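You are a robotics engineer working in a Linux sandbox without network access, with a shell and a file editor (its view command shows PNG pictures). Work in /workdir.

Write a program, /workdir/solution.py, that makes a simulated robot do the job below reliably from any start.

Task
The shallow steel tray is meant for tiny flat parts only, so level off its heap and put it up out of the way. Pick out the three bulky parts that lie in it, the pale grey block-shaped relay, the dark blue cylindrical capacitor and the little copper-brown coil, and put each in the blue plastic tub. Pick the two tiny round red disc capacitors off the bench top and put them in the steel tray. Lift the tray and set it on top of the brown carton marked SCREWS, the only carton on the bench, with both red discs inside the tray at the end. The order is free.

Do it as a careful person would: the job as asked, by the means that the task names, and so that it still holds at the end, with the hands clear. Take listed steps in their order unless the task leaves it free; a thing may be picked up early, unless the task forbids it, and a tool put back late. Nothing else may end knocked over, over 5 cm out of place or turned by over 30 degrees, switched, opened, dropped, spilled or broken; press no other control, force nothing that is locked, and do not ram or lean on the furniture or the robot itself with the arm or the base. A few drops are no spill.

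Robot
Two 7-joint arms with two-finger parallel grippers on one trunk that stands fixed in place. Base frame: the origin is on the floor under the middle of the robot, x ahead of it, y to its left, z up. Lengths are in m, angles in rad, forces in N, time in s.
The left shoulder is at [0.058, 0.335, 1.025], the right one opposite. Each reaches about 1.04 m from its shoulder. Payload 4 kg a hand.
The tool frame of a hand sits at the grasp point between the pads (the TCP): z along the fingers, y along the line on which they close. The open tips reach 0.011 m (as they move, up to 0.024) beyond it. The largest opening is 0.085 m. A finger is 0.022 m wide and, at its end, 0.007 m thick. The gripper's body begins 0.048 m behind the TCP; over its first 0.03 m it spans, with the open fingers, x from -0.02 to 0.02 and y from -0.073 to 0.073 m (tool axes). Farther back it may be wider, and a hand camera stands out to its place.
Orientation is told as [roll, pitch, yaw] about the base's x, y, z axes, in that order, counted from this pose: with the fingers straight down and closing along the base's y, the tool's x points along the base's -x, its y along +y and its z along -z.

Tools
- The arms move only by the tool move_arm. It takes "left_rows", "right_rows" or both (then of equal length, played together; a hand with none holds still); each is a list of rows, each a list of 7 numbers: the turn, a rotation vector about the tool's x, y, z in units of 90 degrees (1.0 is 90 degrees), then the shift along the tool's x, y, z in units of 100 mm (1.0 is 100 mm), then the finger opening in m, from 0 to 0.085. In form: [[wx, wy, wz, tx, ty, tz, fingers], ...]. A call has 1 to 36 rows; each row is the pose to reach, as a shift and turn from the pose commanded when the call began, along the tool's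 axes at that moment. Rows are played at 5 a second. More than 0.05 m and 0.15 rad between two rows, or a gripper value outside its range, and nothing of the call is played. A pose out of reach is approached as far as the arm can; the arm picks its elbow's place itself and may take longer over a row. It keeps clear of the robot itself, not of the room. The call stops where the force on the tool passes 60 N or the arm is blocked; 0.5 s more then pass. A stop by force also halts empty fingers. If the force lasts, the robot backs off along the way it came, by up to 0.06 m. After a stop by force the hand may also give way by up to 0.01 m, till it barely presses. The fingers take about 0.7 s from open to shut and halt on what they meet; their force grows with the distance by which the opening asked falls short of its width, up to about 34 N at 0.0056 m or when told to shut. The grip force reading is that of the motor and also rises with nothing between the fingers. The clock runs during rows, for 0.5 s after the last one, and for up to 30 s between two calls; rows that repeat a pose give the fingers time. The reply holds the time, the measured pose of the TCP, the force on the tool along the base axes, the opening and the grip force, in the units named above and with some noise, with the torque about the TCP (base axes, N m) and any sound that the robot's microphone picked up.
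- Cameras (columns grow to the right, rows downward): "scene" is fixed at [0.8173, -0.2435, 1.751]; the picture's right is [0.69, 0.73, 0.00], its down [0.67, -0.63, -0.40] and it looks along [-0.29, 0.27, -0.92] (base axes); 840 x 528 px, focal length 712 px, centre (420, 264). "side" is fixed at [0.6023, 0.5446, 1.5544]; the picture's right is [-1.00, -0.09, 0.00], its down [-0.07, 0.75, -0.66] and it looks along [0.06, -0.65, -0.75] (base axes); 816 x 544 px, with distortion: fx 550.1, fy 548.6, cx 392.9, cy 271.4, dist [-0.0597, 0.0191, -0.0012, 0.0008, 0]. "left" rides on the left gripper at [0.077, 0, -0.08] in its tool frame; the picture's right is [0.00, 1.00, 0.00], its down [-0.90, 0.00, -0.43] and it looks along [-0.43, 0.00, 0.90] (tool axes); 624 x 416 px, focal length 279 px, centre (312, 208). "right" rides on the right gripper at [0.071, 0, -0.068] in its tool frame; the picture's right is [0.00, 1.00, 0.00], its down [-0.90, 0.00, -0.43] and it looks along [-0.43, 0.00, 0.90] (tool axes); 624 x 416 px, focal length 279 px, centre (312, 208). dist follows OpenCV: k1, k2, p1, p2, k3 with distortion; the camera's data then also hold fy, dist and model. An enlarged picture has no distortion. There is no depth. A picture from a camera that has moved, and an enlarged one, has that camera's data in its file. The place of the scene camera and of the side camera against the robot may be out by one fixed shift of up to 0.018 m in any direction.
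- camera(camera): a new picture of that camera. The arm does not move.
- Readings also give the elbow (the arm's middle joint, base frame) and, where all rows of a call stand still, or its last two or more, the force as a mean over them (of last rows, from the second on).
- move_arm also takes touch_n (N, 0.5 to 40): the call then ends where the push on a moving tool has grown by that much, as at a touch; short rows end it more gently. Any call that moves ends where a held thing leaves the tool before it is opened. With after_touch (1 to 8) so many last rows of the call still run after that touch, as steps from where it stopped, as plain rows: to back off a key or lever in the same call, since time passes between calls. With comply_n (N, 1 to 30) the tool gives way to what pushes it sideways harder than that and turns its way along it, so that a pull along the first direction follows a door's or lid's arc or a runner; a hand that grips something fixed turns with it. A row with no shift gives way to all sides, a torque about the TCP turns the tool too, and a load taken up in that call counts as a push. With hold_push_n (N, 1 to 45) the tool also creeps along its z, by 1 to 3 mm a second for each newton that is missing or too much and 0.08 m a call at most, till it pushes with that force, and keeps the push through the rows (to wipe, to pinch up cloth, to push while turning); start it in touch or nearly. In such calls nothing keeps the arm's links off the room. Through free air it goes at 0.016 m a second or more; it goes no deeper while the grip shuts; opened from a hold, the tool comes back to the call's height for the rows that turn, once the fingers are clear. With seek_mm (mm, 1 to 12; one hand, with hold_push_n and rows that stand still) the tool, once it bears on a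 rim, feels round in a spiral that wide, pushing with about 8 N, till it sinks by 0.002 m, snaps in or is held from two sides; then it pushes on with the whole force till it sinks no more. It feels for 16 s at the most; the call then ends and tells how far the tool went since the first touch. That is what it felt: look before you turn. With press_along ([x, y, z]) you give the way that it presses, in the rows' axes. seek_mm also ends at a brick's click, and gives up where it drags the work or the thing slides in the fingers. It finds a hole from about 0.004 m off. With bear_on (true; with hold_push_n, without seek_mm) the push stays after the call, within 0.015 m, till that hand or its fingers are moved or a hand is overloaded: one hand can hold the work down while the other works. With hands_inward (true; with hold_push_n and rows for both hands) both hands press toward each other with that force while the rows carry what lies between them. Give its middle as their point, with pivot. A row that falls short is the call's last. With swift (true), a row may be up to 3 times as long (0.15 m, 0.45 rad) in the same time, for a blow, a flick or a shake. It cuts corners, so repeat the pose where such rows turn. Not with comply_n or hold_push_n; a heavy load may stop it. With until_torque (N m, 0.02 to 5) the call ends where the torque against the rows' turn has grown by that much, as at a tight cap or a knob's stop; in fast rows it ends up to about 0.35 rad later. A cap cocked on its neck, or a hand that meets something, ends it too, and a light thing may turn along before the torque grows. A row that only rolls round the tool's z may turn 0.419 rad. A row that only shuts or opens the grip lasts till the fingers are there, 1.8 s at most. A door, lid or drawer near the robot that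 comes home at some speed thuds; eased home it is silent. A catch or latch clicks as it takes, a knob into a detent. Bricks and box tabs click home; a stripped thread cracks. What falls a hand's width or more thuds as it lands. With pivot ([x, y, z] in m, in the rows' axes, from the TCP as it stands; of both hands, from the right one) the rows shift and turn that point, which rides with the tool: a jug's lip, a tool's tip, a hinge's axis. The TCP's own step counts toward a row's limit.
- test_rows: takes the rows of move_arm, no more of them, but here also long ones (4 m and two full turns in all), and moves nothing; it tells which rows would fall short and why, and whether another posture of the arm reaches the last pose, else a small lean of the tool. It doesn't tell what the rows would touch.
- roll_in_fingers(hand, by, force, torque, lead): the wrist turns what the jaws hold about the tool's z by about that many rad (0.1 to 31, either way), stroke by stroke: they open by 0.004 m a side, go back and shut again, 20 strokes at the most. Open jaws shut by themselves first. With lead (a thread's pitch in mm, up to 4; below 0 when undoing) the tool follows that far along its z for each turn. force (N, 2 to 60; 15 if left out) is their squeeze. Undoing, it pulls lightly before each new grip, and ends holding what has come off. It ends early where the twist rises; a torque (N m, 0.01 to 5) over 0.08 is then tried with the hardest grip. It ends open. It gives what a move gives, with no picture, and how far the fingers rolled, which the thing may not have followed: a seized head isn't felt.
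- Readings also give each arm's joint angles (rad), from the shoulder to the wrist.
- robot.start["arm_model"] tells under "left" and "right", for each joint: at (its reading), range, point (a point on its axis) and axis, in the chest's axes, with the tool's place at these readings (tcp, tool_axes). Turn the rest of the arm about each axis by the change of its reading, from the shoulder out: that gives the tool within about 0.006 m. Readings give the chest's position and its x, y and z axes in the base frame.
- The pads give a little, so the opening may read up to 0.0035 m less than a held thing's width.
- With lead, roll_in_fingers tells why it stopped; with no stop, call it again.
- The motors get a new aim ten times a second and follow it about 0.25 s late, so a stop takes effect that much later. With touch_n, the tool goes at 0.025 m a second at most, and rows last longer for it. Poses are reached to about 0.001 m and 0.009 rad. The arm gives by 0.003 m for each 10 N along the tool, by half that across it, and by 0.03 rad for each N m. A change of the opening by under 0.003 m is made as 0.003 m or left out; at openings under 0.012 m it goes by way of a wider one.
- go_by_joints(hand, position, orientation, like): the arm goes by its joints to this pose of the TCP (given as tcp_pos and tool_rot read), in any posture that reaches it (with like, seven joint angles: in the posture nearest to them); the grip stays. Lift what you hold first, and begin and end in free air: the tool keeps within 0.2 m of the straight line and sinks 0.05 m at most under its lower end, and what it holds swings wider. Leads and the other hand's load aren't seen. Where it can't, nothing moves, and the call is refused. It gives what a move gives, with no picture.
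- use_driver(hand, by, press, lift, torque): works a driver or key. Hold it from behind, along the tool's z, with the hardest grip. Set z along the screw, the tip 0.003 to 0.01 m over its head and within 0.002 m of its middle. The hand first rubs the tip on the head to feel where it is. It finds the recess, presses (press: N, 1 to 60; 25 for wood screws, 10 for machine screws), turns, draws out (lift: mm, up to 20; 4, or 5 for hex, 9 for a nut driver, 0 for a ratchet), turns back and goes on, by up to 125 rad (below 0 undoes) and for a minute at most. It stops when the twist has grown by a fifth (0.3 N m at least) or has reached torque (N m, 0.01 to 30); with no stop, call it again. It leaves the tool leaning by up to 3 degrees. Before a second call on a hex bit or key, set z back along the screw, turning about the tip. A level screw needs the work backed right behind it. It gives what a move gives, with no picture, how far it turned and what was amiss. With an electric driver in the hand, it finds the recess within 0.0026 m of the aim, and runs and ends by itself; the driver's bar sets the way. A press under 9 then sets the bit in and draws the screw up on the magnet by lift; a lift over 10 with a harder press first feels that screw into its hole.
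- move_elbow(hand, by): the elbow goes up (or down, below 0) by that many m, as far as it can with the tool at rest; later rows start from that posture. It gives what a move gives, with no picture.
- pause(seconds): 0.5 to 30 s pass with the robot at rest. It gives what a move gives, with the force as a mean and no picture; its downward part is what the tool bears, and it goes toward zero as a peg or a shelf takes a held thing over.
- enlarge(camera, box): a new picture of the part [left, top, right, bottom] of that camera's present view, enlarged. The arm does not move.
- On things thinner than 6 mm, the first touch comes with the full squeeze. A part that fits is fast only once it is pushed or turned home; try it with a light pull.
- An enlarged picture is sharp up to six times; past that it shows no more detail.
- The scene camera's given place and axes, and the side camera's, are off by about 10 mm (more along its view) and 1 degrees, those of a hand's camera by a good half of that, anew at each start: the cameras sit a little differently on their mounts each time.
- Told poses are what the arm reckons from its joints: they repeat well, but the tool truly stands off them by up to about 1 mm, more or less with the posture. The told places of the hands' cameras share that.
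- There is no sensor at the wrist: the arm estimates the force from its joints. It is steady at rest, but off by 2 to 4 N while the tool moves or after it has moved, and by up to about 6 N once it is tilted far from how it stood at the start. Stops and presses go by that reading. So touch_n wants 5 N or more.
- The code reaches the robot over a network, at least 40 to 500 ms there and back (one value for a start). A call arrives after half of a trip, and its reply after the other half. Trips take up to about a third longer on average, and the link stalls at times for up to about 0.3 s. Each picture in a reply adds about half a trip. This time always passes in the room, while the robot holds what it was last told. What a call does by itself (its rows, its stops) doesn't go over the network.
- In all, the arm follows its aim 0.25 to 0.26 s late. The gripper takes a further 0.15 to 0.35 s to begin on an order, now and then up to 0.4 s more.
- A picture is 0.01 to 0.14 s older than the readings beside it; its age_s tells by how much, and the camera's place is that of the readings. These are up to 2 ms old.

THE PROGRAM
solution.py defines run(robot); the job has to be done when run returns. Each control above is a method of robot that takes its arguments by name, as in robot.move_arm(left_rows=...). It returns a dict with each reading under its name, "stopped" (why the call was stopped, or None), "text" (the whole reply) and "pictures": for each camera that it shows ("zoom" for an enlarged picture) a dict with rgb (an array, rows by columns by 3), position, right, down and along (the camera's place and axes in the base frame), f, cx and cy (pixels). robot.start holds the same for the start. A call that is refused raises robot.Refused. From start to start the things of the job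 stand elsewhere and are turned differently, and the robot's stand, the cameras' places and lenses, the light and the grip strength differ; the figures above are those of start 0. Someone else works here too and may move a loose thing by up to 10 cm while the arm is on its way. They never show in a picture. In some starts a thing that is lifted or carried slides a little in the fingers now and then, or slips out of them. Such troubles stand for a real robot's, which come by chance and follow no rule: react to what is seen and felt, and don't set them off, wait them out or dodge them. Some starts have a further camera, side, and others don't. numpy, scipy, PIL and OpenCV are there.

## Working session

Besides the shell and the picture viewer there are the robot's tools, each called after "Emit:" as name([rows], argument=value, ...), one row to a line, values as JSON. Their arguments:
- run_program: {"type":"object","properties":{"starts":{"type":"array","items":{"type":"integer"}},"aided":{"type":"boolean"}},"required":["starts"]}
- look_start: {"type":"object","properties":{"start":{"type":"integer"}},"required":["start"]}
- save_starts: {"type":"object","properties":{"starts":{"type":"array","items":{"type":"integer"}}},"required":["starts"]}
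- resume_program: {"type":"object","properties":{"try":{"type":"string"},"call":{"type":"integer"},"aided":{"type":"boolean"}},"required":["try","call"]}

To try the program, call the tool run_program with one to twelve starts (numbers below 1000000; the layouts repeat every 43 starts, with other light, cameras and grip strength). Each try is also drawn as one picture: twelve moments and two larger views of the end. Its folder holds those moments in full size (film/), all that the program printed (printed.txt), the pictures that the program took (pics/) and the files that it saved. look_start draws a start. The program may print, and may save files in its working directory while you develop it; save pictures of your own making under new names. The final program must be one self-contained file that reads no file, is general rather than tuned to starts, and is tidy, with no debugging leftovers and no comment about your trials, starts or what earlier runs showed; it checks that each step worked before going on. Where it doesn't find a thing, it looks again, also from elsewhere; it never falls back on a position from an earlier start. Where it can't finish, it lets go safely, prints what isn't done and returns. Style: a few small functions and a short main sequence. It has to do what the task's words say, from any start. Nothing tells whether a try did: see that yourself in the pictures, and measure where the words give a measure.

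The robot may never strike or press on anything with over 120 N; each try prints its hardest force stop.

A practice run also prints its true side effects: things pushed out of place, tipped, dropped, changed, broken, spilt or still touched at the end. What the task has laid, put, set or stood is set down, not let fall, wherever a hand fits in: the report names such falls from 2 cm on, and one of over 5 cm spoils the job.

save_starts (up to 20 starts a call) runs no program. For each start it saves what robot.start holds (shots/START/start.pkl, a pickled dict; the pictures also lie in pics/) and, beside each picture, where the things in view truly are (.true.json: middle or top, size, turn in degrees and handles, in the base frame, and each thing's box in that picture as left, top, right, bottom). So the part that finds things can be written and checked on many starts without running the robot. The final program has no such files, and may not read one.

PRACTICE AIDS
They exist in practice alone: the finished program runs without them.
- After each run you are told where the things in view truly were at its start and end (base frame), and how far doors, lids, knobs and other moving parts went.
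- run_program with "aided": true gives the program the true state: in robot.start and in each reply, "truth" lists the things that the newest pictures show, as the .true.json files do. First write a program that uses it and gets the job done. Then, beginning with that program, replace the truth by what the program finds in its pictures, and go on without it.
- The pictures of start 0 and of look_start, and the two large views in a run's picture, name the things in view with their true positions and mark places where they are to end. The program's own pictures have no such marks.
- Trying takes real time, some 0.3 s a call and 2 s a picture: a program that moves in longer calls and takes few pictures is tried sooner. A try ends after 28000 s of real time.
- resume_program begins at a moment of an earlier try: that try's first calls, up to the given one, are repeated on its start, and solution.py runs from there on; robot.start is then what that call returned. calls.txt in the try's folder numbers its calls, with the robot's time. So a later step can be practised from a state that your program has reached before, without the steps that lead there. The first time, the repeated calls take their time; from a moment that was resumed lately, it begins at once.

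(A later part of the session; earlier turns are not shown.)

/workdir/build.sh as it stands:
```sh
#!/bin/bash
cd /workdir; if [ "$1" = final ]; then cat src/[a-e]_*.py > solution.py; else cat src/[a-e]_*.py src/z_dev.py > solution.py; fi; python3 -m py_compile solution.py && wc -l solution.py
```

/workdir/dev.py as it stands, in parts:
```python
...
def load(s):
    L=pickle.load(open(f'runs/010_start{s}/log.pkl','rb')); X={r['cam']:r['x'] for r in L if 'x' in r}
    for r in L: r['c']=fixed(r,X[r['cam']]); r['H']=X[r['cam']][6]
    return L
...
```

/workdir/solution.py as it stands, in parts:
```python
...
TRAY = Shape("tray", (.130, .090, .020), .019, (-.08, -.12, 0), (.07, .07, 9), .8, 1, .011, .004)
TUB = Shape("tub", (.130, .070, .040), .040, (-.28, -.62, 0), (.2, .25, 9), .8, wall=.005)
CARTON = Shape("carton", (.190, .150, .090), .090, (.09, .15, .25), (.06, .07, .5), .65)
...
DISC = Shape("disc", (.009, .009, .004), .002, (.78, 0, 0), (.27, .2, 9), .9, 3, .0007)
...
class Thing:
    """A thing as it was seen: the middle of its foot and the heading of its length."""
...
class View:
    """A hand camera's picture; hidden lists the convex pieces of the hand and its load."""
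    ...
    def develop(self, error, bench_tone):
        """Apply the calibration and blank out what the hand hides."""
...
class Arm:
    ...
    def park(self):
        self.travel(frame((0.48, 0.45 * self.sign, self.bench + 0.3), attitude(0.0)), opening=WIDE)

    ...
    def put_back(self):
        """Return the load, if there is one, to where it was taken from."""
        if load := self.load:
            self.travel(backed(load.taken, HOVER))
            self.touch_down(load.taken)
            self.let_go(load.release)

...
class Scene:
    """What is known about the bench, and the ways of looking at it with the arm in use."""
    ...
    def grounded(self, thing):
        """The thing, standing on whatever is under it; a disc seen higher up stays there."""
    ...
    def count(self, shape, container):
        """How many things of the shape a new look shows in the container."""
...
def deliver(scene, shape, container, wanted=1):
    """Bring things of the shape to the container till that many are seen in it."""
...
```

```bash
cd /workdir && cat src/e_job.py src/z_dev.py
```

```text
# ---------------------------------------------------------------- the job

PARTS = (RELAY, COIL, CAPACITOR)
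MAY_HOLD = {TUB: PARTS, TRAY: (*PARTS, DISC, DISC), CARTON: (TRAY,)}


class Scene:
    """What is known about the bench, and the ways of looking at it with the arm in use."""

    def __init__(self, robot):
        self.left, self.right = Arm(robot, "left"), Arm(robot, "right")
        self.arm = self.left
        self.known = {}         # the latest sight of each kind of thing
        self.contents = {container: [] for container in MAY_HOLD}
        self.first_survey, self.last_survey = {}, {}
        self.followed_up = []   # the matches in the last survey that have had a close look

    def fixtures(self, but=None):
        return [thing for shape, thing in self.known.items() if shape.bulky and shape is not but]

    def grounded(self, thing):
        """The thing, standing on whatever is under it; a disc seen higher up stays there."""
        under = [box.floor[2] for box in self.fixtures(thing.shape) if box.covers(thing.foot)
                 and (not thing.shape.bulky or thing.shape in MAY_HOLD[box.shape])]
        ground = max(under, default=self.arm.bench)
        if thing.shape is DISC and thing.foot[2] > ground + 0.005:
            return thing
        return replace(thing, foot=np.r_[thing.foot[:2], ground])

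    def use(self, arm):
        """Change to this arm, and calibrate its camera if it is new to the job."""
        if arm is not self.arm:
            self.arm.park()
            self.arm = arm
        if not arm.calibration:
            self.first_survey[arm] = self.last_survey[arm] = arm.calibrate()
        return arm.calibration is not None

    def candidates(self, shape, allowed):
        """Where to look for a thing: where it last was, then by the last survey, then by a new one."""
        arm = self.arm
        if shape in self.known:
            yield self.known[shape]
            if shape is DISC:
                point = np.r_[self.known[DISC].foot[:2], arm.bench]
                yield from perched_discs(arm.overlook(point, 1.6), point, allowed)[:1]
        for fresh in (False, True):
            areas = [(np.array([0.75, 0.15 * arm.sign, arm.bench]), 0.42)]
            if fresh:
                self.last_survey[arm], self.followed_up = arm.survey(), []
                areas += [(box.floor, 0.12) for box in self.fixtures() if shape is not CARTON
                          and box.shape is CARTON]
            for centre, radius in areas:
                found = matches(self.last_survey[arm], shape, centre, radius, allowed,
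                                self.followed_up, sure=0.6)
                yield from itertools.islice(found, 7 if shape is DISC else 3 if fresh else 1)

    def is_genuine(self, thing, views):
        """False for look-alikes: red things that aren't discs, and parts never seen in the tray."""
        if thing.shape is DISC:
            return is_round(views, thing)
        if thing.shape.bulky or any(box.covers(thing.foot) for box in self.fixtures(CARTON)):
            return True
        return not locate(self.first_survey[self.arm], thing.shape, thing.foot, 0.005, sure=0.6)

    def find(self, shape, allowed=anywhere):
        """The thing as seen from close above, and those views; (None, None) if it is nowhere."""
        for guess in self.candidates(shape, allowed):
            point = self.grounded(guess).foot
            views = self.arm.overlook(point, shape.zoom)
            found = matches(views, shape, point, min(0.2 / shape.zoom - 0.03, 0.13), allowed, [])
            for thing in itertools.islice(found, 3):
                if self.is_genuine(thing, views):
                    yaw = lead_heading(views, thing) if shape is DISC else thing.yaw
                    self.known[shape] = self.grounded(replace(thing, yaw=yaw))
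                    return self.known[shape], views
        return None, None

    def look_into(self, container, views):
        """Note what lies in or on the container."""
        box, found = self.known[container], []
        for shape in MAY_HOLD[container]:
            free = outside(found, 0.003)
            thing = locate(views, shape, box.floor, 0.08, lambda p: box.takes(shape, p) & free(p),
                           sure=0.78 if container is TUB else 1)
            found += [thing] if thing else []
        self.contents[container] = found

    def count(self, shape, container):
        """How many things of the shape a new look shows in the container."""
        if container is CARTON and not self.arm.load:   # a tray on top would hide too much of it
            views = self.arm.overlook(self.known[CARTON].foot, CARTON.zoom)
        elif not (views := self.find(container)[1]):
            return 0
        self.look_into(container, views)
        return sum(thing.shape is shape for thing in self.contents[container])


def confirm(arm, thing):
    """One more look from where the hand is: the thing as it lies now, or None if it has moved."""
    shape = thing.shape
    views = [(arm.look_past_fingers if shape is DISC else arm.look)(thing.foot, shape.zoom)]
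    if shape.bulky:
        here = best_fit(views, shape, thing.foot, 0.005, 0.002, [thing.yaw])
        rival = best_fit(views, shape, thing.foot, 0.11, 0.002, thing.yaw + np.linspace(-.6, .6, 9))
        return thing if here.score > max(0.25, rival.score - 0.25) else None
    seen = locate(views, shape, thing.foot, 0.02, sure=0.8)
    if seen and np.linalg.norm(seen.foot - thing.foot) < 0.004:
        if shape is DISC or abs(wrap(seen.yaw - thing.yaw, np.pi)) < 0.2:
            return replace(thing, foot=seen.foot)
    return None


def plan_among_neighbours(scene, thing, views, failed):
    """A pose and a grip for the thing that keep clear of all that the views show."""
    arm, least_lean = scene.arm, 0.0
    tray = scene.known[TRAY]
    if thing.shape is TRAY:
        far = np.linalg.norm((scene.known[CARTON].foot - arm.shoulder)[:2])
        least_lean = np.arcsin(np.clip((far - 0.68) / WRIST, 0, 0.6))
    elif tray.covers(thing.foot, 0.1) and (tray := locate(views, TRAY, tray.foot, 0.11)):
        scene.known[TRAY] = tray
        scene.look_into(TRAY, views)
    thing = scene.grounded(thing)
    others = scene.fixtures(thing.shape)
    others += [part for part in scene.contents[TRAY]
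               if thing.shape is TRAY or not part.covers(thing.foot)]
    terrain = Terrain(thing.foot + thing.shape.wall * UP, others, views, thing)
    return plan_pick(arm, terrain, thing, failed, least_lean)


def pick(scene, thing, views, failed):
    """Try once to take the thing; returns whether it is held."""
    arm = scene.arm
    pose, grip = plan_among_neighbours(scene, thing, views, failed)
    if pose is None:
        return False
    failed.append(pose)
    arm.travel(backed(pose, HOVER), opening=grip.width + grip.slack)
    if seen := confirm(arm, thing):
        arm.take(scene.grounded(seen), grip, shifted(pose, seen.foot - thing.foot))
    return arm.load is not None


def set_down(scene, box, failed, trusted):
    """Try once to set the load down; it is let go only on the container's floor."""
    arm, shape, contents = scene.arm, scene.arm.load.thing.shape, scene.contents[box.shape]
    terrain = Terrain(box.floor, scene.fixtures(shape) + contents)
    pose = plan_put(arm, terrain, box, free_spots(box, contents), failed)
    if pose is None:
        return
    way = np.linspace(arm.pose[:3, 3], pose[:3, 3], 20)
    past_carton = scene.known[CARTON].covers(way, 0.045).any()
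    arm.travel(backed(pose, HOVER), HIGH if past_carton else LOW)
    if arm.load and (trusted or confirm(arm, box)):
        above = arm.touch_down(pose, 9 if shape is TRAY else 5)
        if not -0.005 < above < 0.012 * (1 + len(failed)):
            failed.append(pose)
        elif arm.load and (trusted or confirm(arm, box)):
            arm.let_go(arm.load.release)


def put(scene, container):
    """Set the load down in the container, looking for that again if it seems to have moved."""
    arm, load, failed, trusted = scene.arm, scene.arm.load, [], False
    for _ in range(4):
        box = scene.known[container]
        if arm.load:
            set_down(scene, box, failed, trusted)
        if arm.load:
            scene.count(load.thing.shape, container)
            trusted = np.linalg.norm(scene.known[container].foot - box.foot) < 0.01
    arm.put_back()
    scene.known[load.thing.shape] = scene.grounded(replace(load.thing, foot=arm.left_at * (1, 1, 0)))


def deliver(scene, shape, container, wanted=1):
    """Bring things of the shape to the container till that many are seen in it."""
    failed, misses, there = [], 0, 0
    for _ in range(ATTEMPTS * wanted):
        thing, views = scene.find(shape, lambda points: ~scene.known[container].takes(shape, points))
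        if thing:
            if not pick(scene, thing, views, failed):
                continue
            put(scene, container)
            failed.clear()
        before, there = there, scene.count(shape, container)
        misses += thing is None
        if there >= wanted or misses == 2:
            break
        if there > before:
            scene.known.pop(shape, None)
    return there >= wanted


def work(scene, todo):
    """Do the steps, striking each off the list once it is seen to be done."""
    if not (scene.use(scene.right) and all(scene.find(shape)[0] for shape in (CARTON, TUB, TRAY))):
        return
    for shape in PARTS:
        scene.known[shape] = Thing(shape, scene.known[TRAY].floor)
        if deliver(scene, shape, TUB):
            todo.remove(f"{shape.name} in the tub")
    filled = scene.use(scene.left) and deliver(scene, DISC, TRAY, 2)
    scene.use(scene.right)
    if deliver(scene, TRAY, CARTON):
        todo.remove("tray on the carton")
    if filled and (scene.count(DISC, TRAY) == 2 or deliver(scene, DISC, TRAY, 2)):
        todo.remove("both discs in the tray")


def run(robot):
    warnings.simplefilter("ignore", RuntimeWarning)     # unseen points are NaN on purpose
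    scene = Scene(robot)
    todo = [f"{shape.name} in the tub" for shape in PARTS]
    todo += ["both discs in the tray", "tray on the carton"]
    try:
        work(scene, todo)
    except robot.Refused as reason:
        print("The robot refused a call:", reason)
    scene.arm.put_back()
    scene.arm.park()
    print("Not done: " + ", ".join(todo) if todo else "All done.")


# ======== development hooks
import pickle, time, traceback
_LOG={'views':[],'locate':[]}; _f=open('dev.txt','w'); _S={}
def _p(*a):
    print(*a,file=_f,flush=True)
NAMES={TRAY:'parts tray',TUB:'blue parts tub',CARTON:'spares box',RELAY:'relay',COIL:'choke coil',CAPACITOR:'capacitor',DISC:'disc capacitor'}
def _true(T,shape):
    o=[]
    for t in T:
        if t['name']==NAMES[shape] and (shape is not DISC or t['size'][0]>.0165):
            a=np.radians(t['yaw']); k={COIL:.004,CAPACITOR:.004,DISC:-.004}.get(shape,0)
            o.append((np.array(t['centre'])+k*np.array([np.cos(a),np.sin(a),0]),a+(np.pi/2 if shape in(CARTON,RELAY) else 0)))
    return o
def _err(f,T):
    s='%s %.2f @(%.3f %.3f %.3f %.0f)'%(f.shape.name,f.score,*f.foot,np.degrees(f.yaw)); o=_true(T,f.shape)
    if o:
        c,a=min(o,key=lambda o:np.linalg.norm(o[0][:2]-f.foot[:2]))
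        s+=' err(%.1f %.1f %.0f)'%(*(f.foot-c)[:2]*1000,np.degrees(wrap(f.yaw-a,np.pi)))
    return s
class _R:
    def __init__(s,r): s.r=r; s.start=r.start; s.Refused=r.Refused; s.n=0; s.t=0; s.truth=[]; s.j={}
    def __getattr__(s,k):
        def f(**kw):
            o=getattr(s.r,k)(**kw); s.n+=1; s.t=o.get('time_s',s.t); s.truth=o.get('truth',[])
            if k=='go_by_joints': _p('      !! BYJ',s.n,o['time_s'])
            if k=='move_arm':
                for h in('left','right'):
                    J=o[h+'_joint angles']; s.j[h]=max(s.j.get(h,0),abs(J[0]))
                    if h+'_rows' in kw and (abs(J[0])>1.9 or J[1]<0): _p('      JJ',s.n,h,J,o[h+'_tcp_pos'],o[h+'_tool_rot'])
                x=[l[:110] for l in o['text'].split('\n') if not l.startswith(('left_','right_','chest','time_s','left joints','right joints')) and 'changed by as much' not in l and l.strip()]
                if x: _p('      !!',s.n,x)
            return o
        return f
_look=Arm.look
def _look2(self,*a,**k):
    v=_look(self,*a,**k); v.id=len(_LOG['views']); v.truth=_S['r'].truth; v.side=self.side
    _LOG['views'].append(dict(png=cv2.imencode('.png',v.rgb)[1],focal=v.focal,centre=v.centre,head=v.head,told=v.told,hidden=v.hidden,truth=v.truth,side=v.side,call=_S['r'].n)); return v
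Arm.look=_look2
_locate=locate
def locate(views,shape,centre,radius,allowed=anywhere,sure=1.0):
    f=_locate(views,shape,centre,radius,allowed,-9); ok=f.score>sure*shape.least_score
    _LOG['locate'].append(([v.id for v in views],shape.name,centre,radius,sure,f.foot,f.yaw,f.score))
    _p('    v%d+%d r%.2f'%(views[0].id,len(views),radius),'  ' if ok else 'no',_err(f,[t for v in views for t in v.truth])); return f if ok else None
def _wrap(owner,name,fmt):
    g=getattr(owner,name) if owner else globals()[name]
    def f(*a,**k):
        t=time.process_time(); o=g(*a,**k); _p('[%d %.0fs]'%(_S['r'].n,_S['r'].t),name,fmt(o,*a,**k),'cpu %.1f'%(time.process_time()-t)); return o
    setattr(owner,name,f) if owner else globals().__setitem__(name,f)
def _ps(p):
    if p is None: return 'None'
    h,l,r=Rotation.from_matrix(p[:3,:3]*(1,-1,-1)).as_euler('ZYX',degrees=True); return '(%.3f %.3f %.3f) h%.0f l%.0f r%.0f'%(*p[:3,3],h,-l,r)
_wrap(None,'fit_mount',lambda o,*a:o and (np.round(o[0]*1000,1).tolist(),len(o[1]),round(float(o[1][0,2]),4)))
_ch=cheapest
def cheapest(*a):
    o=_ch(*a); _S['c']=o[0]; _S['m']=min(_S.get('m',99),o[0]); return o
_wrap(None,'plan_pick',lambda o,*a:'%s cost %.2f %s w%.4f+%.4f spot %s'%(a[2].shape.name,_S.pop('m'),_ps(o[0]),o[1].width,o[1].slack,o[1].spot))
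_wrap(None,'plan_put',lambda o,*a:'cost %.2f %s'%(_S.pop('m'),_ps(o)))
_wrap(None,'is_round',lambda o,*a:o or 'no')
_wrap(None,'lead_heading',lambda o,v,d:_err(replace(d,yaw=o),[t for w in v for t in w.truth]))
_wrap(Arm,'touch_down',lambda o,s,*a:'%.1f mm F%s'%(o*1000,s.reading[s.side+'_force']))
_wrap(Arm,'set_fingers',lambda o,s,w:'%.4f -> %.4f f%.0f'%(w,s.width,s.reading[s.side+'_grip_force']))
_wrap(None,'pick',lambda o,s,t,*a:t.shape.name+(' HELD %.4f'%s.arm.width if o else ' FAILED'))
_bf=best_fit
def best_fit(*a):
    o=_bf(*a); _S['bf']=_S.get('bf',[])[-1:]+[o.score]; return o
_wrap(None,'confirm',lambda o,arm,t:'%s %s %.2f %.2f'%(t.shape.name,'MOVED' if o is None else np.round((o.foot-t.foot)[:2]*1000,1),*_S['bf']))
_wrap(Arm,'survey',lambda o,*a:'')
_wrap(Scene,'count',lambda o,s,sh,c:'%s in %s: %d'%(sh.name,c.name,o))
_wrap(None,'deliver',lambda o,s,sh,*a:'%s %s ========'%(sh.name,o))
_fl=Arm.forget_load
def _fl2(s):
    if s.load and not s.holds(s.load.grip): _p('      !! LOST',s.load.thing.shape.name,_S['r'].n,_ps(s.pose),s.width)
    _fl(s)
Arm.forget_load=_fl2
_ji=Scene.__init__
def _ji2(s,r): _ji(s,r); _S['job']=s
Scene.__init__=_ji2
_run=run
def run(robot):
    _S['r']=_R(robot); t=time.time()
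    try: _run(_S['r'])
    except Exception: _p(traceback.format_exc()); print(traceback.format_exc())
    j=_S['job']; _LOG['cal']={a.side:(a.calibration,getattr(a,'bench',None)) for a in(j.left,j.right)}
    _p('real',round(time.time()-t),'pics',len(_LOG['views']),'j1',*_S['r'].j.values(),'MB',__import__('resource').getrusage(0).ru_maxrss//1024); pickle.dump(_LOG,open('log.pkl','wb'))
```

```bash
cd /workdir && ls runs | tail -15 && grep -n "LOST\|plan_pick\|pick \|deliver\|count" runs/033_start713/dev.txt | head -60
```

```text
032_start714
032_start715
032_start717
032_start719
033_start691
033_start712
033_start713
033_start716
033_start720
033_start721
033_start722
033_start723
033_start726
033_start728
033_start730
16:[37 60s] plan_pick relay cost 0.20 (0.715 -0.060 0.789) h-1 l17 r-0 w0.0280+0.0100 spot (0, 0) cpu 0.1
21:[46 76s] pick relay HELD 0.0281 cpu 1.3
31:[61 101s] count relay in tub: 1 cpu 0.7
32:[61 101s] deliver relay True ======== cpu 2.7
40:[67 108s] plan_pick coil cost 0.00 (0.677 -0.061 0.789) h-1 l17 r-0 w0.0115+0.0100 spot (0, 0) cpu 0.1
45:[76 124s] pick coil HELD 0.0115 cpu 1.2
55:[91 145s] count coil in tub: 1 cpu 0.7
56:[91 145s] deliver coil True ======== cpu 2.5
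64:[97 152s] plan_pick capacitor cost 0.60 (0.651 -0.064 0.792) h99 l15 r10 w0.0145+0.0100 spot (0, 0) cpu 0.1
69:[106 169s] pick capacitor HELD 0.0144 cpu 1.2
79:[121 192s] count capacitor in tub: 1 cpu 0.7
80:[121 192s] deliver capacitor True ======== cpu 2.6
87:[140 226s] plan_pick disc cost 0.10 (0.809 0.073 0.786) h-52 l30 r-0 w0.0090+0.0065 spot (0.007, 0) cpu 0.1
92:[149 242s] pick disc HELD 0.0077 cpu 0.7
104:[164 263s] count disc in tray: 1 cpu 0.7
109:[170 272s] plan_pick disc cost 0.10 (0.773 0.348 0.786) h8 l30 r-0 w0.0090+0.0065 spot (0.007, 0) cpu 0.1
115:[180 288s] pick disc FAILED cpu 0.7
119:[188 296s] plan_pick disc cost 0.66 (0.800 0.370 0.787) h12 l25 r-0 w0.0090+0.0040 spot (0.0005, 0) cpu 0.0
124:[197 312s] pick disc HELD 0.0091 cpu 0.6
127:      !! LOST disc 198 (0.674 0.060 0.850) h-23 l23 r-0 0.0072
134:[206 325s] count disc in tray: 1 cpu 0.6
187:[308 453s] count disc in tray: 1 cpu 0.6
220:[374 541s] count disc in tray: 1 cpu 0.7
221:[374 541s] deliver disc False ======== cpu 21.1
223:[381 554s] plan_pick tray cost 0.00 (0.682 -0.011 0.789) h-4 l17 r-0 w0.0030+0.0140 spot (0, -0.043) cpu 0.0
227:[390 570s] pick tray HELD 0.0029 cpu 0.5
234:[405 592s] count tray in carton: 1 cpu 0.4
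235:[405 592s] deliver tray True ======== cpu 1.7
```

```bash
cd /workdir && ./build.sh && sed -n 195,210p runs/033_start713/calls.txt | cut -c1-200; sed -n 119,140p runs/033_start713/dev.txt
```

```text
1102 solution.py
195 307.0 s move_arm
196 309.7 s move_arm
197 311.6 s move_arm
198 316.3 s move_arm
199 317.3 s move_arm
200 319.3 s move_arm
201 320.6 s move_arm
202 320.7 s camera
203 322.6 s move_arm
204 322.7 s camera
205 324.6 s move_arm
206 324.7 s camera
207 327.2 s move_arm
208 327.4 s enlarge
209 329.2 s move_arm
210 329.4 s enlarge
[188 296s] plan_pick disc cost 0.66 (0.800 0.370 0.787) h12 l25 r-0 w0.0090+0.0040 spot (0.0005, 0) cpu 0.0
    v64+1 r0.02    disc 1.43 @(0.801 0.370 0.760 -180) err(0.2 -0.3 1)
[192 301s] confirm disc [ 1.5 -0.2] 1.45 1.43 cpu 0.1
[194 306s] touch_down -0.0 mm F[0.1, 0.3, 1.8] cpu 0.0
[196 310s] set_fingers 0.0075 -> 0.0091 f4 cpu 0.0
[197 312s] pick disc HELD 0.0091 cpu 0.6
[197 312s] plan_put cost 0.45 (0.655 -0.051 0.791) h-34 l25 r-0 cpu 0.1
      !! 198 ['stopped in row 20 (left hand): the held thing left the tool; the commanded pose is now the measured one']
      !! LOST disc 198 (0.674 0.060 0.850) h-23 l23 r-0 0.0072
    v65+3 r0.13    tray 1.38 @(0.684 -0.054 0.760 176) err(-0.5 1.0 0)
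    v65+3 r0.08 no relay 0.37 @(0.629 -0.081 0.764 105) err(5.5 87.0 -55)
    v65+3 r0.08 no coil 0.49 @(0.746 -0.022 0.764 121) err(181.6 152.3 -58)
    v65+3 r0.08 no capacitor 0.47 @(0.740 -0.085 0.764 91) err(152.6 96.4 29)
    v65+3 r0.08    disc 1.21 @(0.683 -0.054 0.764 -180) err(-0.3 0.8 38)
    v65+3 r0.08 no disc 0.55 @(0.742 -0.096 0.764 -180) err(57.9 -41.7 38)
[206 325s] count disc in tray: 1 cpu 0.6
    v68+3 r0.04 no disc 0.58 @(0.673 0.097 0.760 -180) err(-1.7 2.9 46)
    v42+6 r0.42    disc 0.80 @(0.626 0.357 0.760 -180) err(-143.8 10.9 -6)
    v71+3 r0.04    disc 1.14 @(0.627 0.358 0.760 -180) err(-47.0 263.9 46)
[218 339s] is_round no cpu 0.0
    v71+3 r0.04    disc 1.05 @(0.632 0.372 0.760 -180) err(-42.2 277.9 46)
[218 339s] is_round no cpu 0.0
```

Emit:
run_program(starts=[713], aided=true)

```text
start 713: the program ran to its end; ended at 397 s after 251 calls; force stops 0; side effects: none; picture: runs/034_start713/film.png
truly, at the start (base frame, m): relay middle [0.72, -0.06, 0.775], turned 180.0 degrees; blue parts tub middle [0.6, -0.175, 0.78], turned 180.0 degrees; capacitor middle [0.642, -0.056, 0.771], turned -90.0 degrees; choke coil middle [0.684, -0.062, 0.77], turned 180.0 degrees; disc capacitor middle [0.774, 0.347, 0.762], turned 6.0 degrees; parts tray middle [0.68, -0.06, 0.77], turned 175.0 degrees; disc capacitor middle [0.809, 0.073, 0.762], turned -55.0 degrees; spares box middle [0.759, -0.313, 0.805], turned -82.0 degrees; far socket switch middle [0.523, 0.295, 0.798], turned to -10.0 degrees (shut -10.0, open 10.0); black plug adapter middle [0.514, 0.351, 0.812], turned -120.0 degrees; iron rest middle [0.565, 0.07, 0.782], turned -92.0 degrees; heat sink middle [0.574, 0.234, 0.775], turned -130.0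 degrees; middle socket switch middle [0.545, 0.333, 0.798], turned to -10.0 degrees (shut -10.0, open 10.0); orange iron plug middle [0.54, 0.384, 0.808], turned -120.0 degrees; extension board middle [0.529, 0.342, 0.778], turned -120.0 degrees; near socket switch middle [0.567, 0.369, 0.798], turned to -10.0 degrees (shut -10.0, open 10.0)
truly, at the end (base frame, m): relay middle [0.627, -0.169, 0.775], turned -108.0 degrees; blue parts tub middle [0.601, -0.175, 0.78], turned 180.0 degrees; capacitor middle [0.592, -0.177, 0.771], turned -178.0 degrees; choke coil middle [0.561, -0.173, 0.77], turned -180.0 degrees; disc capacitor middle [0.739, -0.314, 0.856], turned -31.0 degrees; parts tray middle [0.764, -0.312, 0.86], turned 178.0 degrees; disc capacitor middle [0.768, -0.312, 0.856], turned -32.0 degrees; spares box middle [0.759, -0.313, 0.805], turned -82.0 degrees; orange iron plug middle [0.54, 0.384, 0.808], turned -120.0 degrees; black plug adapter middle [0.514, 0.351, 0.812], turned -120.0 degrees; near socket switch middle [0.567, 0.369, 0.798], turned to -10.0 degrees (shut -10.0, open 10.0); middle socket switch middle [0.545, 0.333, 0.798], turned to -10.0 degrees (shut -10.0, open 10.0); extension board middle [0.529, 0.342, 0.778], turned -120.0 degrees; far socket switch middle [0.523, 0.295, 0.798], turned to -10.0 degrees (shut -10.0, open 10.0); soldering iron middle [0.571, 0.299, 0.773], turned -123.0 degrees; insulated spade terminal middle [0.629, 0.361, 0.763], turned -110.0 degrees
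truly, parts that move: far socket switch turns from -10 (shut) to 10 (open) degrees: -10 at the start, -10 to -10 on the way, -10 at the end; middle socket switch turns from -10 (shut) to 10 (open) degrees: -10 at the start, -10 to -10 on the way, -10 at the end; near socket switch turns from -10 (shut) to 10 (open) degrees: -10 at the start, -10 to -10 on the way, -10 at the end; sprung battery contact slides from 0 (shut) to 4 (open) mm: -0 at the start, -0 to -0 on the way, -0 at the end; black test button slides from 0 (shut) to 1 (open) mm: -0 at the start, -0 to -0 on the way, -0 at the end; tester switch turns from -10 (shut) to 10 (open) degrees: -10 at the start, -10 to -10 on the way, -10 at the end; mains switch turns from -10 (shut) to 10 (open) degrees: 10 at the start, 10 to 10 on the way, 10 at the end; red slider slides from 0 (shut) to 12 (open) mm: -0 at the start, -0 to -0 on the way, -0 at the end
All done.
```

Emit:
save_starts(starts=[713])

```text
shots/713: start.pkl, pics/000_scene.true.json, pics/000_right.true.json, pics/000_left.true.json, pics/000_side.true.json
```

```bash
cd /workdir && grep -n "carton 1\|tub 1\|tray 1\|carton 0\|tub 0" runs/033_start713/dev.txt | head; cat > x35.py <<'EOF'

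_run0=_run
def _run(robot):
    now=robot.start
    robot.start=pickle.load(open('/workdir/shots/713/start.pkl','rb'))
    L=pickle.load(open('/workdir/runs/033_start713/log.pkl','rb'))
    warnings.simplefilter("ignore", RuntimeWarning)
    scene=Scene(robot)
    for a in (scene.left,scene.right):
        a.calibration,a.bench=L['cal'][a.side]; a.reading=now
    for ids,name,centre,radius,sure,foot,yaw,score in L['locate']:
        for sh in (CARTON,TUB,TRAY):
            if name==sh.name and score>sh.least_score and ids[0]<66 and len(ids)==3: scene.known[sh]=Thing(sh,foot,yaw,score)
    a=scene.left
    vs=[]
    for i in range(42,48):
        d=L['views'][i]; v=View.__new__(View); v.rgb=cv2.imdecode(d['png'],1)
        for k in('focal','centre','head','told','hidden','truth','side'): setattr(v,k,d[k])
        v.id=i; vs.append(v.develop(*a.calibration))
    scene.first_survey[a]=scene.last_survey[a]=vs
    scene.first_survey[scene.right]=scene.last_survey[scene.right]=[]
    a.opening=.0075
    scene.known[DISC]=scene.grounded(Thing(DISC,np.array([.680,.058,0])))
    scene.count(DISC,TRAY)
    print(deliver(scene,DISC,TRAY,2))
    a.put_back(); a.park()
EOF
cat src/[a-e]_*.py src/z_dev.py x35.py > solution.py
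```

```text
3:    v0+6 r0.42    carton 1.09 @(0.759 -0.312 0.759 9) err(0.0 0.5 1)
4:    v6+3 r0.13    carton 1.20 @(0.760 -0.313 0.759 8) err(1.0 0.0 0)
5:    v0+6 r0.42    tub 0.92 @(0.599 -0.176 0.759 0) err(-1.5 -1.5 0)
6:    v9+3 r0.13    tub 1.44 @(0.600 -0.175 0.759 0) err(0.0 0.0 0)
7:    v0+6 r0.42    tray 1.16 @(0.680 -0.059 0.759 175) err(0.5 0.5 -0)
8:    v12+3 r0.13    tray 1.33 @(0.680 -0.060 0.759 175) err(0.5 0.0 -0)
10:    v15+3 r0.11    tray 1.34 @(0.680 -0.060 0.759 175) err(-0.0 0.0 -0)
27:    v21+3 r0.13    tub 1.40 @(0.600 -0.175 0.759 0) err(0.0 0.0 0)
34:    v24+3 r0.11    tray 1.37 @(0.681 -0.059 0.759 175) err(0.5 0.5 -0)
51:    v30+3 r0.13    tub 1.38 @(0.601 -0.175 0.759 0) err(0.5 0.0 0)
```

```bash
cd /workdir && sed -n 80,86p runs/033_start713/dev.txt; python3 - <<'EOF'
import pickle
s=pickle.load(open('shots/713/start.pkl','rb')); print(s.keys())
EOF
```

```text
[121 192s] deliver capacitor True ======== cpu 2.6
[134 216s] survey  cpu 0.1
[134 216s] fit_mount ([1.8, -0.9, 0.8, 1.5, -5.9, 5.2], 1732, 0.7601) cpu 1.3
    v42+6 r0.42    disc 1.00 @(0.806 0.076 0.760 -180) err(-0.5 -0.3 55)
    v48+3 r0.04    disc 1.33 @(0.806 0.076 0.760 -180) err(-0.5 -0.0 55)
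[140 226s] is_round True cpu 0.0
[140 226s] lead_heading disc 1.33 @(0.806 0.076 0.760 308) err(-0.5 -0.0 3) cpu 0.0
dict_keys(['stopped', 'text', 'time_s', 'left_tcp_pos', 'left_tool_rot', 'left_force', 'left_torque', 'left_grip_width', 'left_grip_force', 'left_joint angles', 'left_elbow', 'right_tcp_pos', 'right_tool_rot', 'right_force', 'right_torque', 'right_grip_width', 'right_grip_force', 'right_joint angles', 'right_elbow', 'chest position', 'chest axes', 'pictures', 'arm_model'])
```

Emit:
resume_program(try="033_start713", call=198, aided=true)

```text
start 713: the program ran to its end; ended at 448 s after 88 calls; force stops 0; side effects: none; picture: runs/036_start713/film.png
truly, at the start (base frame, m): relay middle [0.72, -0.06, 0.775], turned 180.0 degrees; blue parts tub middle [0.6, -0.175, 0.78], turned 180.0 degrees; capacitor middle [0.642, -0.056, 0.771], turned -90.0 degrees; choke coil middle [0.684, -0.062, 0.77], turned 180.0 degrees; disc capacitor middle [0.774, 0.347, 0.762], turned 6.0 degrees; parts tray middle [0.68, -0.06, 0.77], turned 175.0 degrees; disc capacitor middle [0.809, 0.073, 0.762], turned -55.0 degrees; spares box middle [0.759, -0.313, 0.805], turned -82.0 degrees; far socket switch middle [0.523, 0.295, 0.798], turned to -10.0 degrees (shut -10.0, open 10.0); black plug adapter middle [0.514, 0.351, 0.812], turned -120.0 degrees; iron rest middle [0.565, 0.07, 0.782], turned -92.0 degrees; heat sink middle [0.574, 0.234, 0.775], turned -130.0 degrees; middle socket switch middle [0.545, 0.333, 0.798], turned to -10.0 degrees (shut -10.0, open 10.0); orange iron plug middle [0.54, 0.384, 0.808], turned -120.0 degrees; extension board middle [0.529, 0.342, 0.778], turned -120.0 degrees; near socket switch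 middle [0.567, 0.369, 0.798], turned to -10.0 degrees (shut -10.0, open 10.0)
truly, at the end (base frame, m): relay middle [0.624, -0.168, 0.775], turned -110.0 degrees; blue parts tub middle [0.6, -0.175, 0.78], turned 180.0 degrees; capacitor middle [0.589, -0.178, 0.771], turned -118.0 degrees; choke coil middle [0.568, -0.174, 0.77], turned 179.0 degrees; disc capacitor middle [0.659, -0.055, 0.766], turned -46.0 degrees; parts tray middle [0.687, -0.055, 0.77], turned 176.0 degrees; disc capacitor middle [0.69, -0.057, 0.766], turned -38.0 degrees; spares box middle [0.759, -0.313, 0.805], turned -82.0 degrees; orange iron plug middle [0.54, 0.384, 0.808], turned -120.0 degrees; black plug adapter middle [0.514, 0.351, 0.812], turned -120.0 degrees; near socket switch middle [0.567, 0.369, 0.798], turned to -10.0 degrees (shut -10.0, open 10.0); middle socket switch middle [0.545, 0.333, 0.798], turned to -10.0 degrees (shut -10.0, open 10.0); extension board middle [0.529, 0.342, 0.778], turned -120.0 degrees; far socket switch middle [0.523, 0.295, 0.798], turned to -10.0 degrees (shut -10.0, open 10.0); soldering iron middle [0.571, 0.299, 0.773], turned -123.0 degrees; insulated spade terminal middle [0.629, 0.361, 0.763], turned -110.0 degrees
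truly, parts that move: far socket switch turns from -10 (shut) to 10 (open) degrees: -10 at the start, -10 to -10 on the way, -10 at the end; middle socket switch turns from -10 (shut) to 10 (open) degrees: -10 at the start, -10 to -10 on the way, -10 at the end; near socket switch turns from -10 (shut) to 10 (open) degrees: -10 at the start, -10 to -10 on the way, -10 at the end; sprung battery contact slides from 0 (shut) to 4 (open) mm: -0 at the start, -0 to -0 on the way, -0 at the end; black test button slides from 0 (shut) to 1 (open) mm: -0 at the start, -0 to -0 on the way, -0 at the end; tester switch turns from -10 (shut) to 10 (open) degrees: -10 at the start, -10 to -10 on the way, -10 at the end; mains switch turns from -10 (shut) to 10 (open) degrees: 10 at the start, 10 to 10 on the way, 10 at the end; red slider slides from 0 (shut) to 12 (open) mm: -0 at the start, -0 to -0 on the way, -0 at the end
True
```

```bash
cd /workdir && grep -v "r0.08" runs/036_start713/dev.txt | head -70; grep -c "r0.08" runs/036_start713/dev.txt; ./build.sh
```

```text
    v0+3 r0.13    tray 1.37 @(0.684 -0.054 0.760 176) err(-0.5 1.0 0)
[8 325s] count disc in tray: 1 cpu 0.7
    v3+3 r0.04 no disc 0.51 @(0.707 0.078 0.760 -180) err(33.0 -16.1 46)
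[20 338s] is_round no cpu 0.0
[20 338s] is_round True cpu 0.0
[20 338s] is_round True cpu 0.0
[20 338s] is_round True cpu 0.0
[20 338s] is_round True cpu 0.0
[20 338s] is_round True cpu 0.0
[20 338s] is_round True cpu 0.0
[20 338s] is_round True cpu 0.0
[20 338s] is_round True cpu 0.0
[20 338s] is_round True cpu 0.0
[20 338s] is_round True cpu 0.0
[20 338s] is_round no cpu 0.0
[20 338s] is_round True cpu 0.0
[20 338s] is_round True cpu 0.0
[20 338s] is_round True cpu 0.0
[20 338s] is_round no cpu 0.0
[20 338s] is_round True cpu 0.0
[20 338s] is_round no cpu 0.0
[20 338s] is_round True cpu 0.0
    v9+3 r0.04    disc 1.41 @(0.673 0.095 0.794 -180) err(-0.7 0.6 46)
[26 344s] is_round True cpu 0.0
[26 344s] lead_heading disc 1.41 @(0.673 0.095 0.794 316) err(-0.7 0.6 2) cpu 0.0
[26 344s] plan_pick disc cost 2.17 (0.668 0.102 0.819) h-54 l45 r-0 w0.0090+0.0065 spot (0.0005, 0) cpu 0.1
    v12+1 r0.02    disc 1.45 @(0.674 0.094 0.794 -180) err(0.0 -0.1 46)
[30 350s] confirm disc [ 0.8 -0.8] 1.47 1.45 cpu 0.1
[32 355s] touch_down -0.2 mm F[-0.6, 0.6, 2.8] cpu 0.0
[34 358s] set_fingers 0.0075 -> 0.0072 f1 cpu 0.0
[35 361s] set_fingers 0.0155 -> 0.0149 f0 cpu 0.0
[36 362s] pick disc FAILED cpu 0.7
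    v13+3 r0.04    disc 1.40 @(0.679 0.092 0.794 -180) err(-0.4 0.8 18)
[44 371s] is_round True cpu 0.0
[44 371s] lead_heading disc 1.40 @(0.679 0.092 0.794 342) err(-0.4 0.8 0) cpu 0.0
[44 371s] plan_pick disc cost 1.76 (0.682 0.090 0.820) h77 l25 r-0 w0.0165+0.0075 spot (0.004, 0) cpu 0.1
    v16+1 r0.02    disc 1.47 @(0.679 0.091 0.794 -180) err(0.1 -0.2 18)
[48 378s] confirm disc [ 0.5 -1. ] 1.49 1.47 cpu 0.1
[50 384s] touch_down -0.4 mm F[-0.3, 0.6, 2.2] cpu 0.0
[52 387s] set_fingers 0.0120 -> 0.0163 f10 cpu 0.0
      !! 53 ['stopped in row 4 (left hand): the held thing left the tool; the commanded pose is now the measured one']
      !! LOST disc 53 (0.683 0.089 0.831) h77 l25 r-0 0.0115
[54 390s] set_fingers 0.0240 -> 0.0235 f0 cpu 0.0
[55 391s] pick disc FAILED cpu 0.7
    v17+3 r0.04    disc 1.40 @(0.680 0.092 0.794 -180) err(-0.2 0.1 16)
[63 402s] is_round True cpu 0.0
[63 402s] lead_heading disc 1.40 @(0.680 0.092 0.794 346) err(-0.2 0.1 2) cpu 0.0
[63 402s] plan_pick disc cost 1.87 (0.683 0.090 0.820) h-104 l-28 r0 w0.0165+0.0075 spot (0.004, 0) cpu 0.1
    v20+1 r0.02    disc 1.25 @(0.680 0.091 0.794 -180) err(0.1 -1.1 16)
[67 409s] confirm disc [ 0.2 -1.3] 1.28 1.25 cpu 0.1
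[69 414s] touch_down -0.3 mm F[-0.5, -0.3, 2.5] cpu 0.0
[71 418s] set_fingers 0.0120 -> 0.0163 f9 cpu 0.0
[72 419s] pick disc HELD 0.0163 cpu 0.7
[72 419s] plan_put cost 0.55 (0.656 -0.056 0.790) h-134 l-28 r0 cpu 0.1
[74 423s] confirm tray [0. 0.] 1.16 1.16 cpu 0.1
[76 428s] touch_down 0.3 mm F[-0.1, -0.5, 0.5] cpu 0.0
[77 428s] confirm tray [0. 0.] 0.80 0.80 cpu 0.1
[78 431s] set_fingers 0.0235 -> 0.0235 f0 cpu 0.0
    v23+3 r0.13    tray 1.37 @(0.687 -0.054 0.760 176) err(-0.0 1.0 0)
[87 442s] count disc in tray: 2 cpu 0.6
[87 442s] deliver disc True ======== cpu 4.1
real 144 pics 26 j1 0.796 0.237 MB 369
59
1102 solution.py
```

View /workdir/runs/036_start713/film.png

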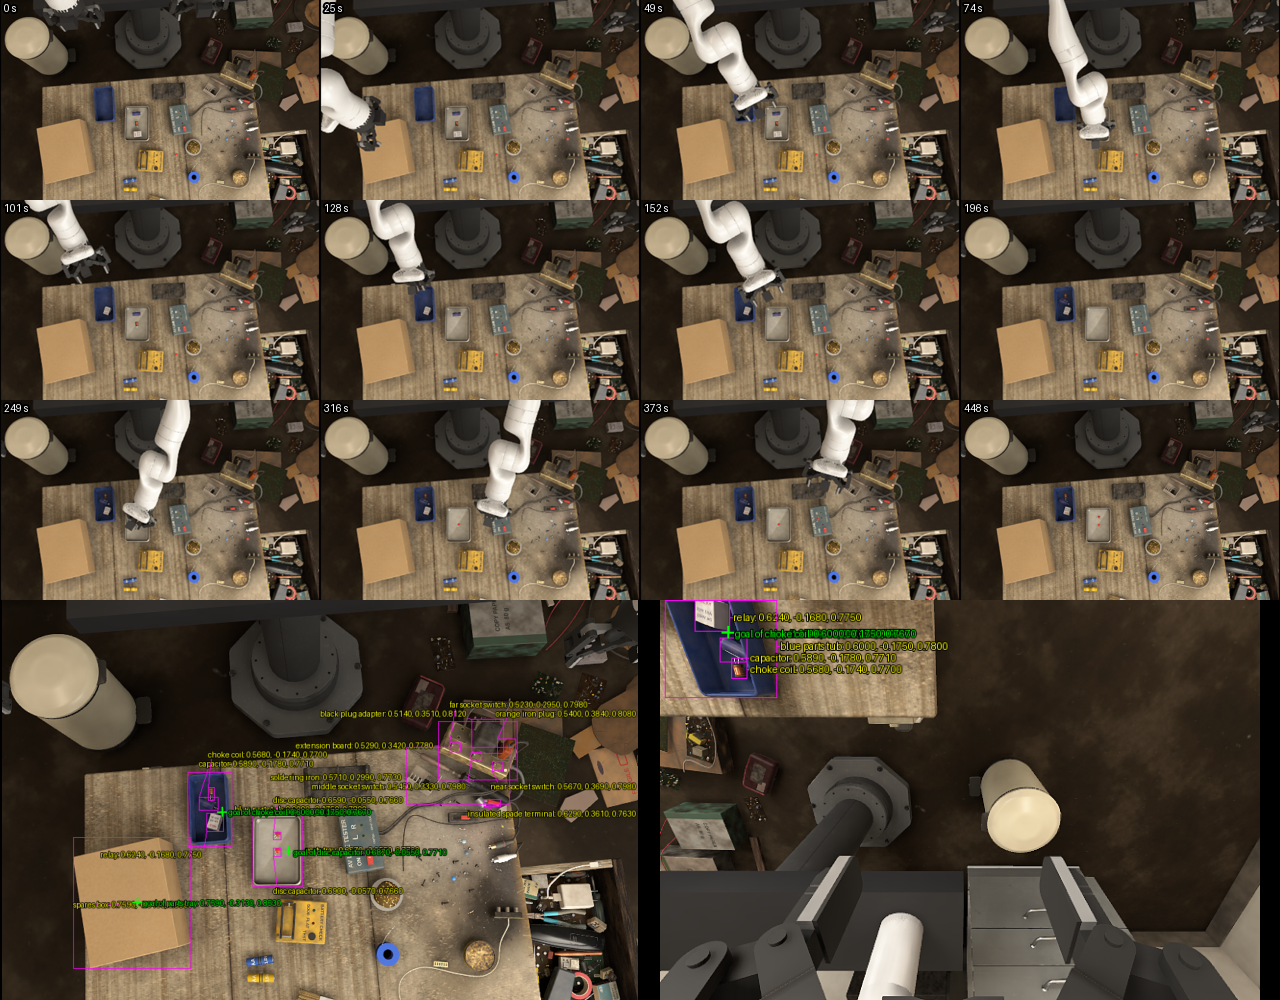

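```bash
cd /workdir && ./build.sh final && awk 'length>105{print FILENAME": "FNR": "length}' src/[a-e]_*.py; python3 -m pyflakes solution.py 2>&1 | head; grep -n "open(\|truth\|pickle\|print(" solution.py; python3 - <<'EOF'
import ast,re
src=open('/workdir/solution.py').read(); t=ast.parse(src)
fs=[(n.end_lineno-n.lineno+1,n.name) for n in ast.walk(t) if isinstance(n,ast.FunctionDef)]
print(len(fs),sorted(fs)[::-1][:10])
names=[n.name for n in ast.walk(t) if isinstance(n,(ast.FunctionDef,ast.ClassDef))]+[x.id for n in t.body if isinstance(n,ast.Assign) for tt in n.targets for x in ast.walk(tt) if isinstance(x,ast.Name)]
print([n for n in names if len(re.findall(r'\b'+n+r'\b',src))<2])
EOF
```

```text
1016 solution.py
src/b_vision.py: 207: 106
src/b_vision.py: 262: 107
src/c_arm.py: 94: 106
src/c_arm.py: 95: 109
src/d_plan.py: 152: 107
python3.13: No module named pyflakes
1013:        print("The robot refused a call:", reason)
1016:    print("Not done: " + ", ".join(todo) if todo else "All done.")
100 [(32, 'fit_mount'), (22, 'outline_scores'), (22, 'go'), (21, '__init__'), (18, 'cheapest'), (18, 'candidates'), (17, 'deliver'), (16, 'set_down'), (16, 'plan_among_neighbours'), (15, 'plan_put')]
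[]
```

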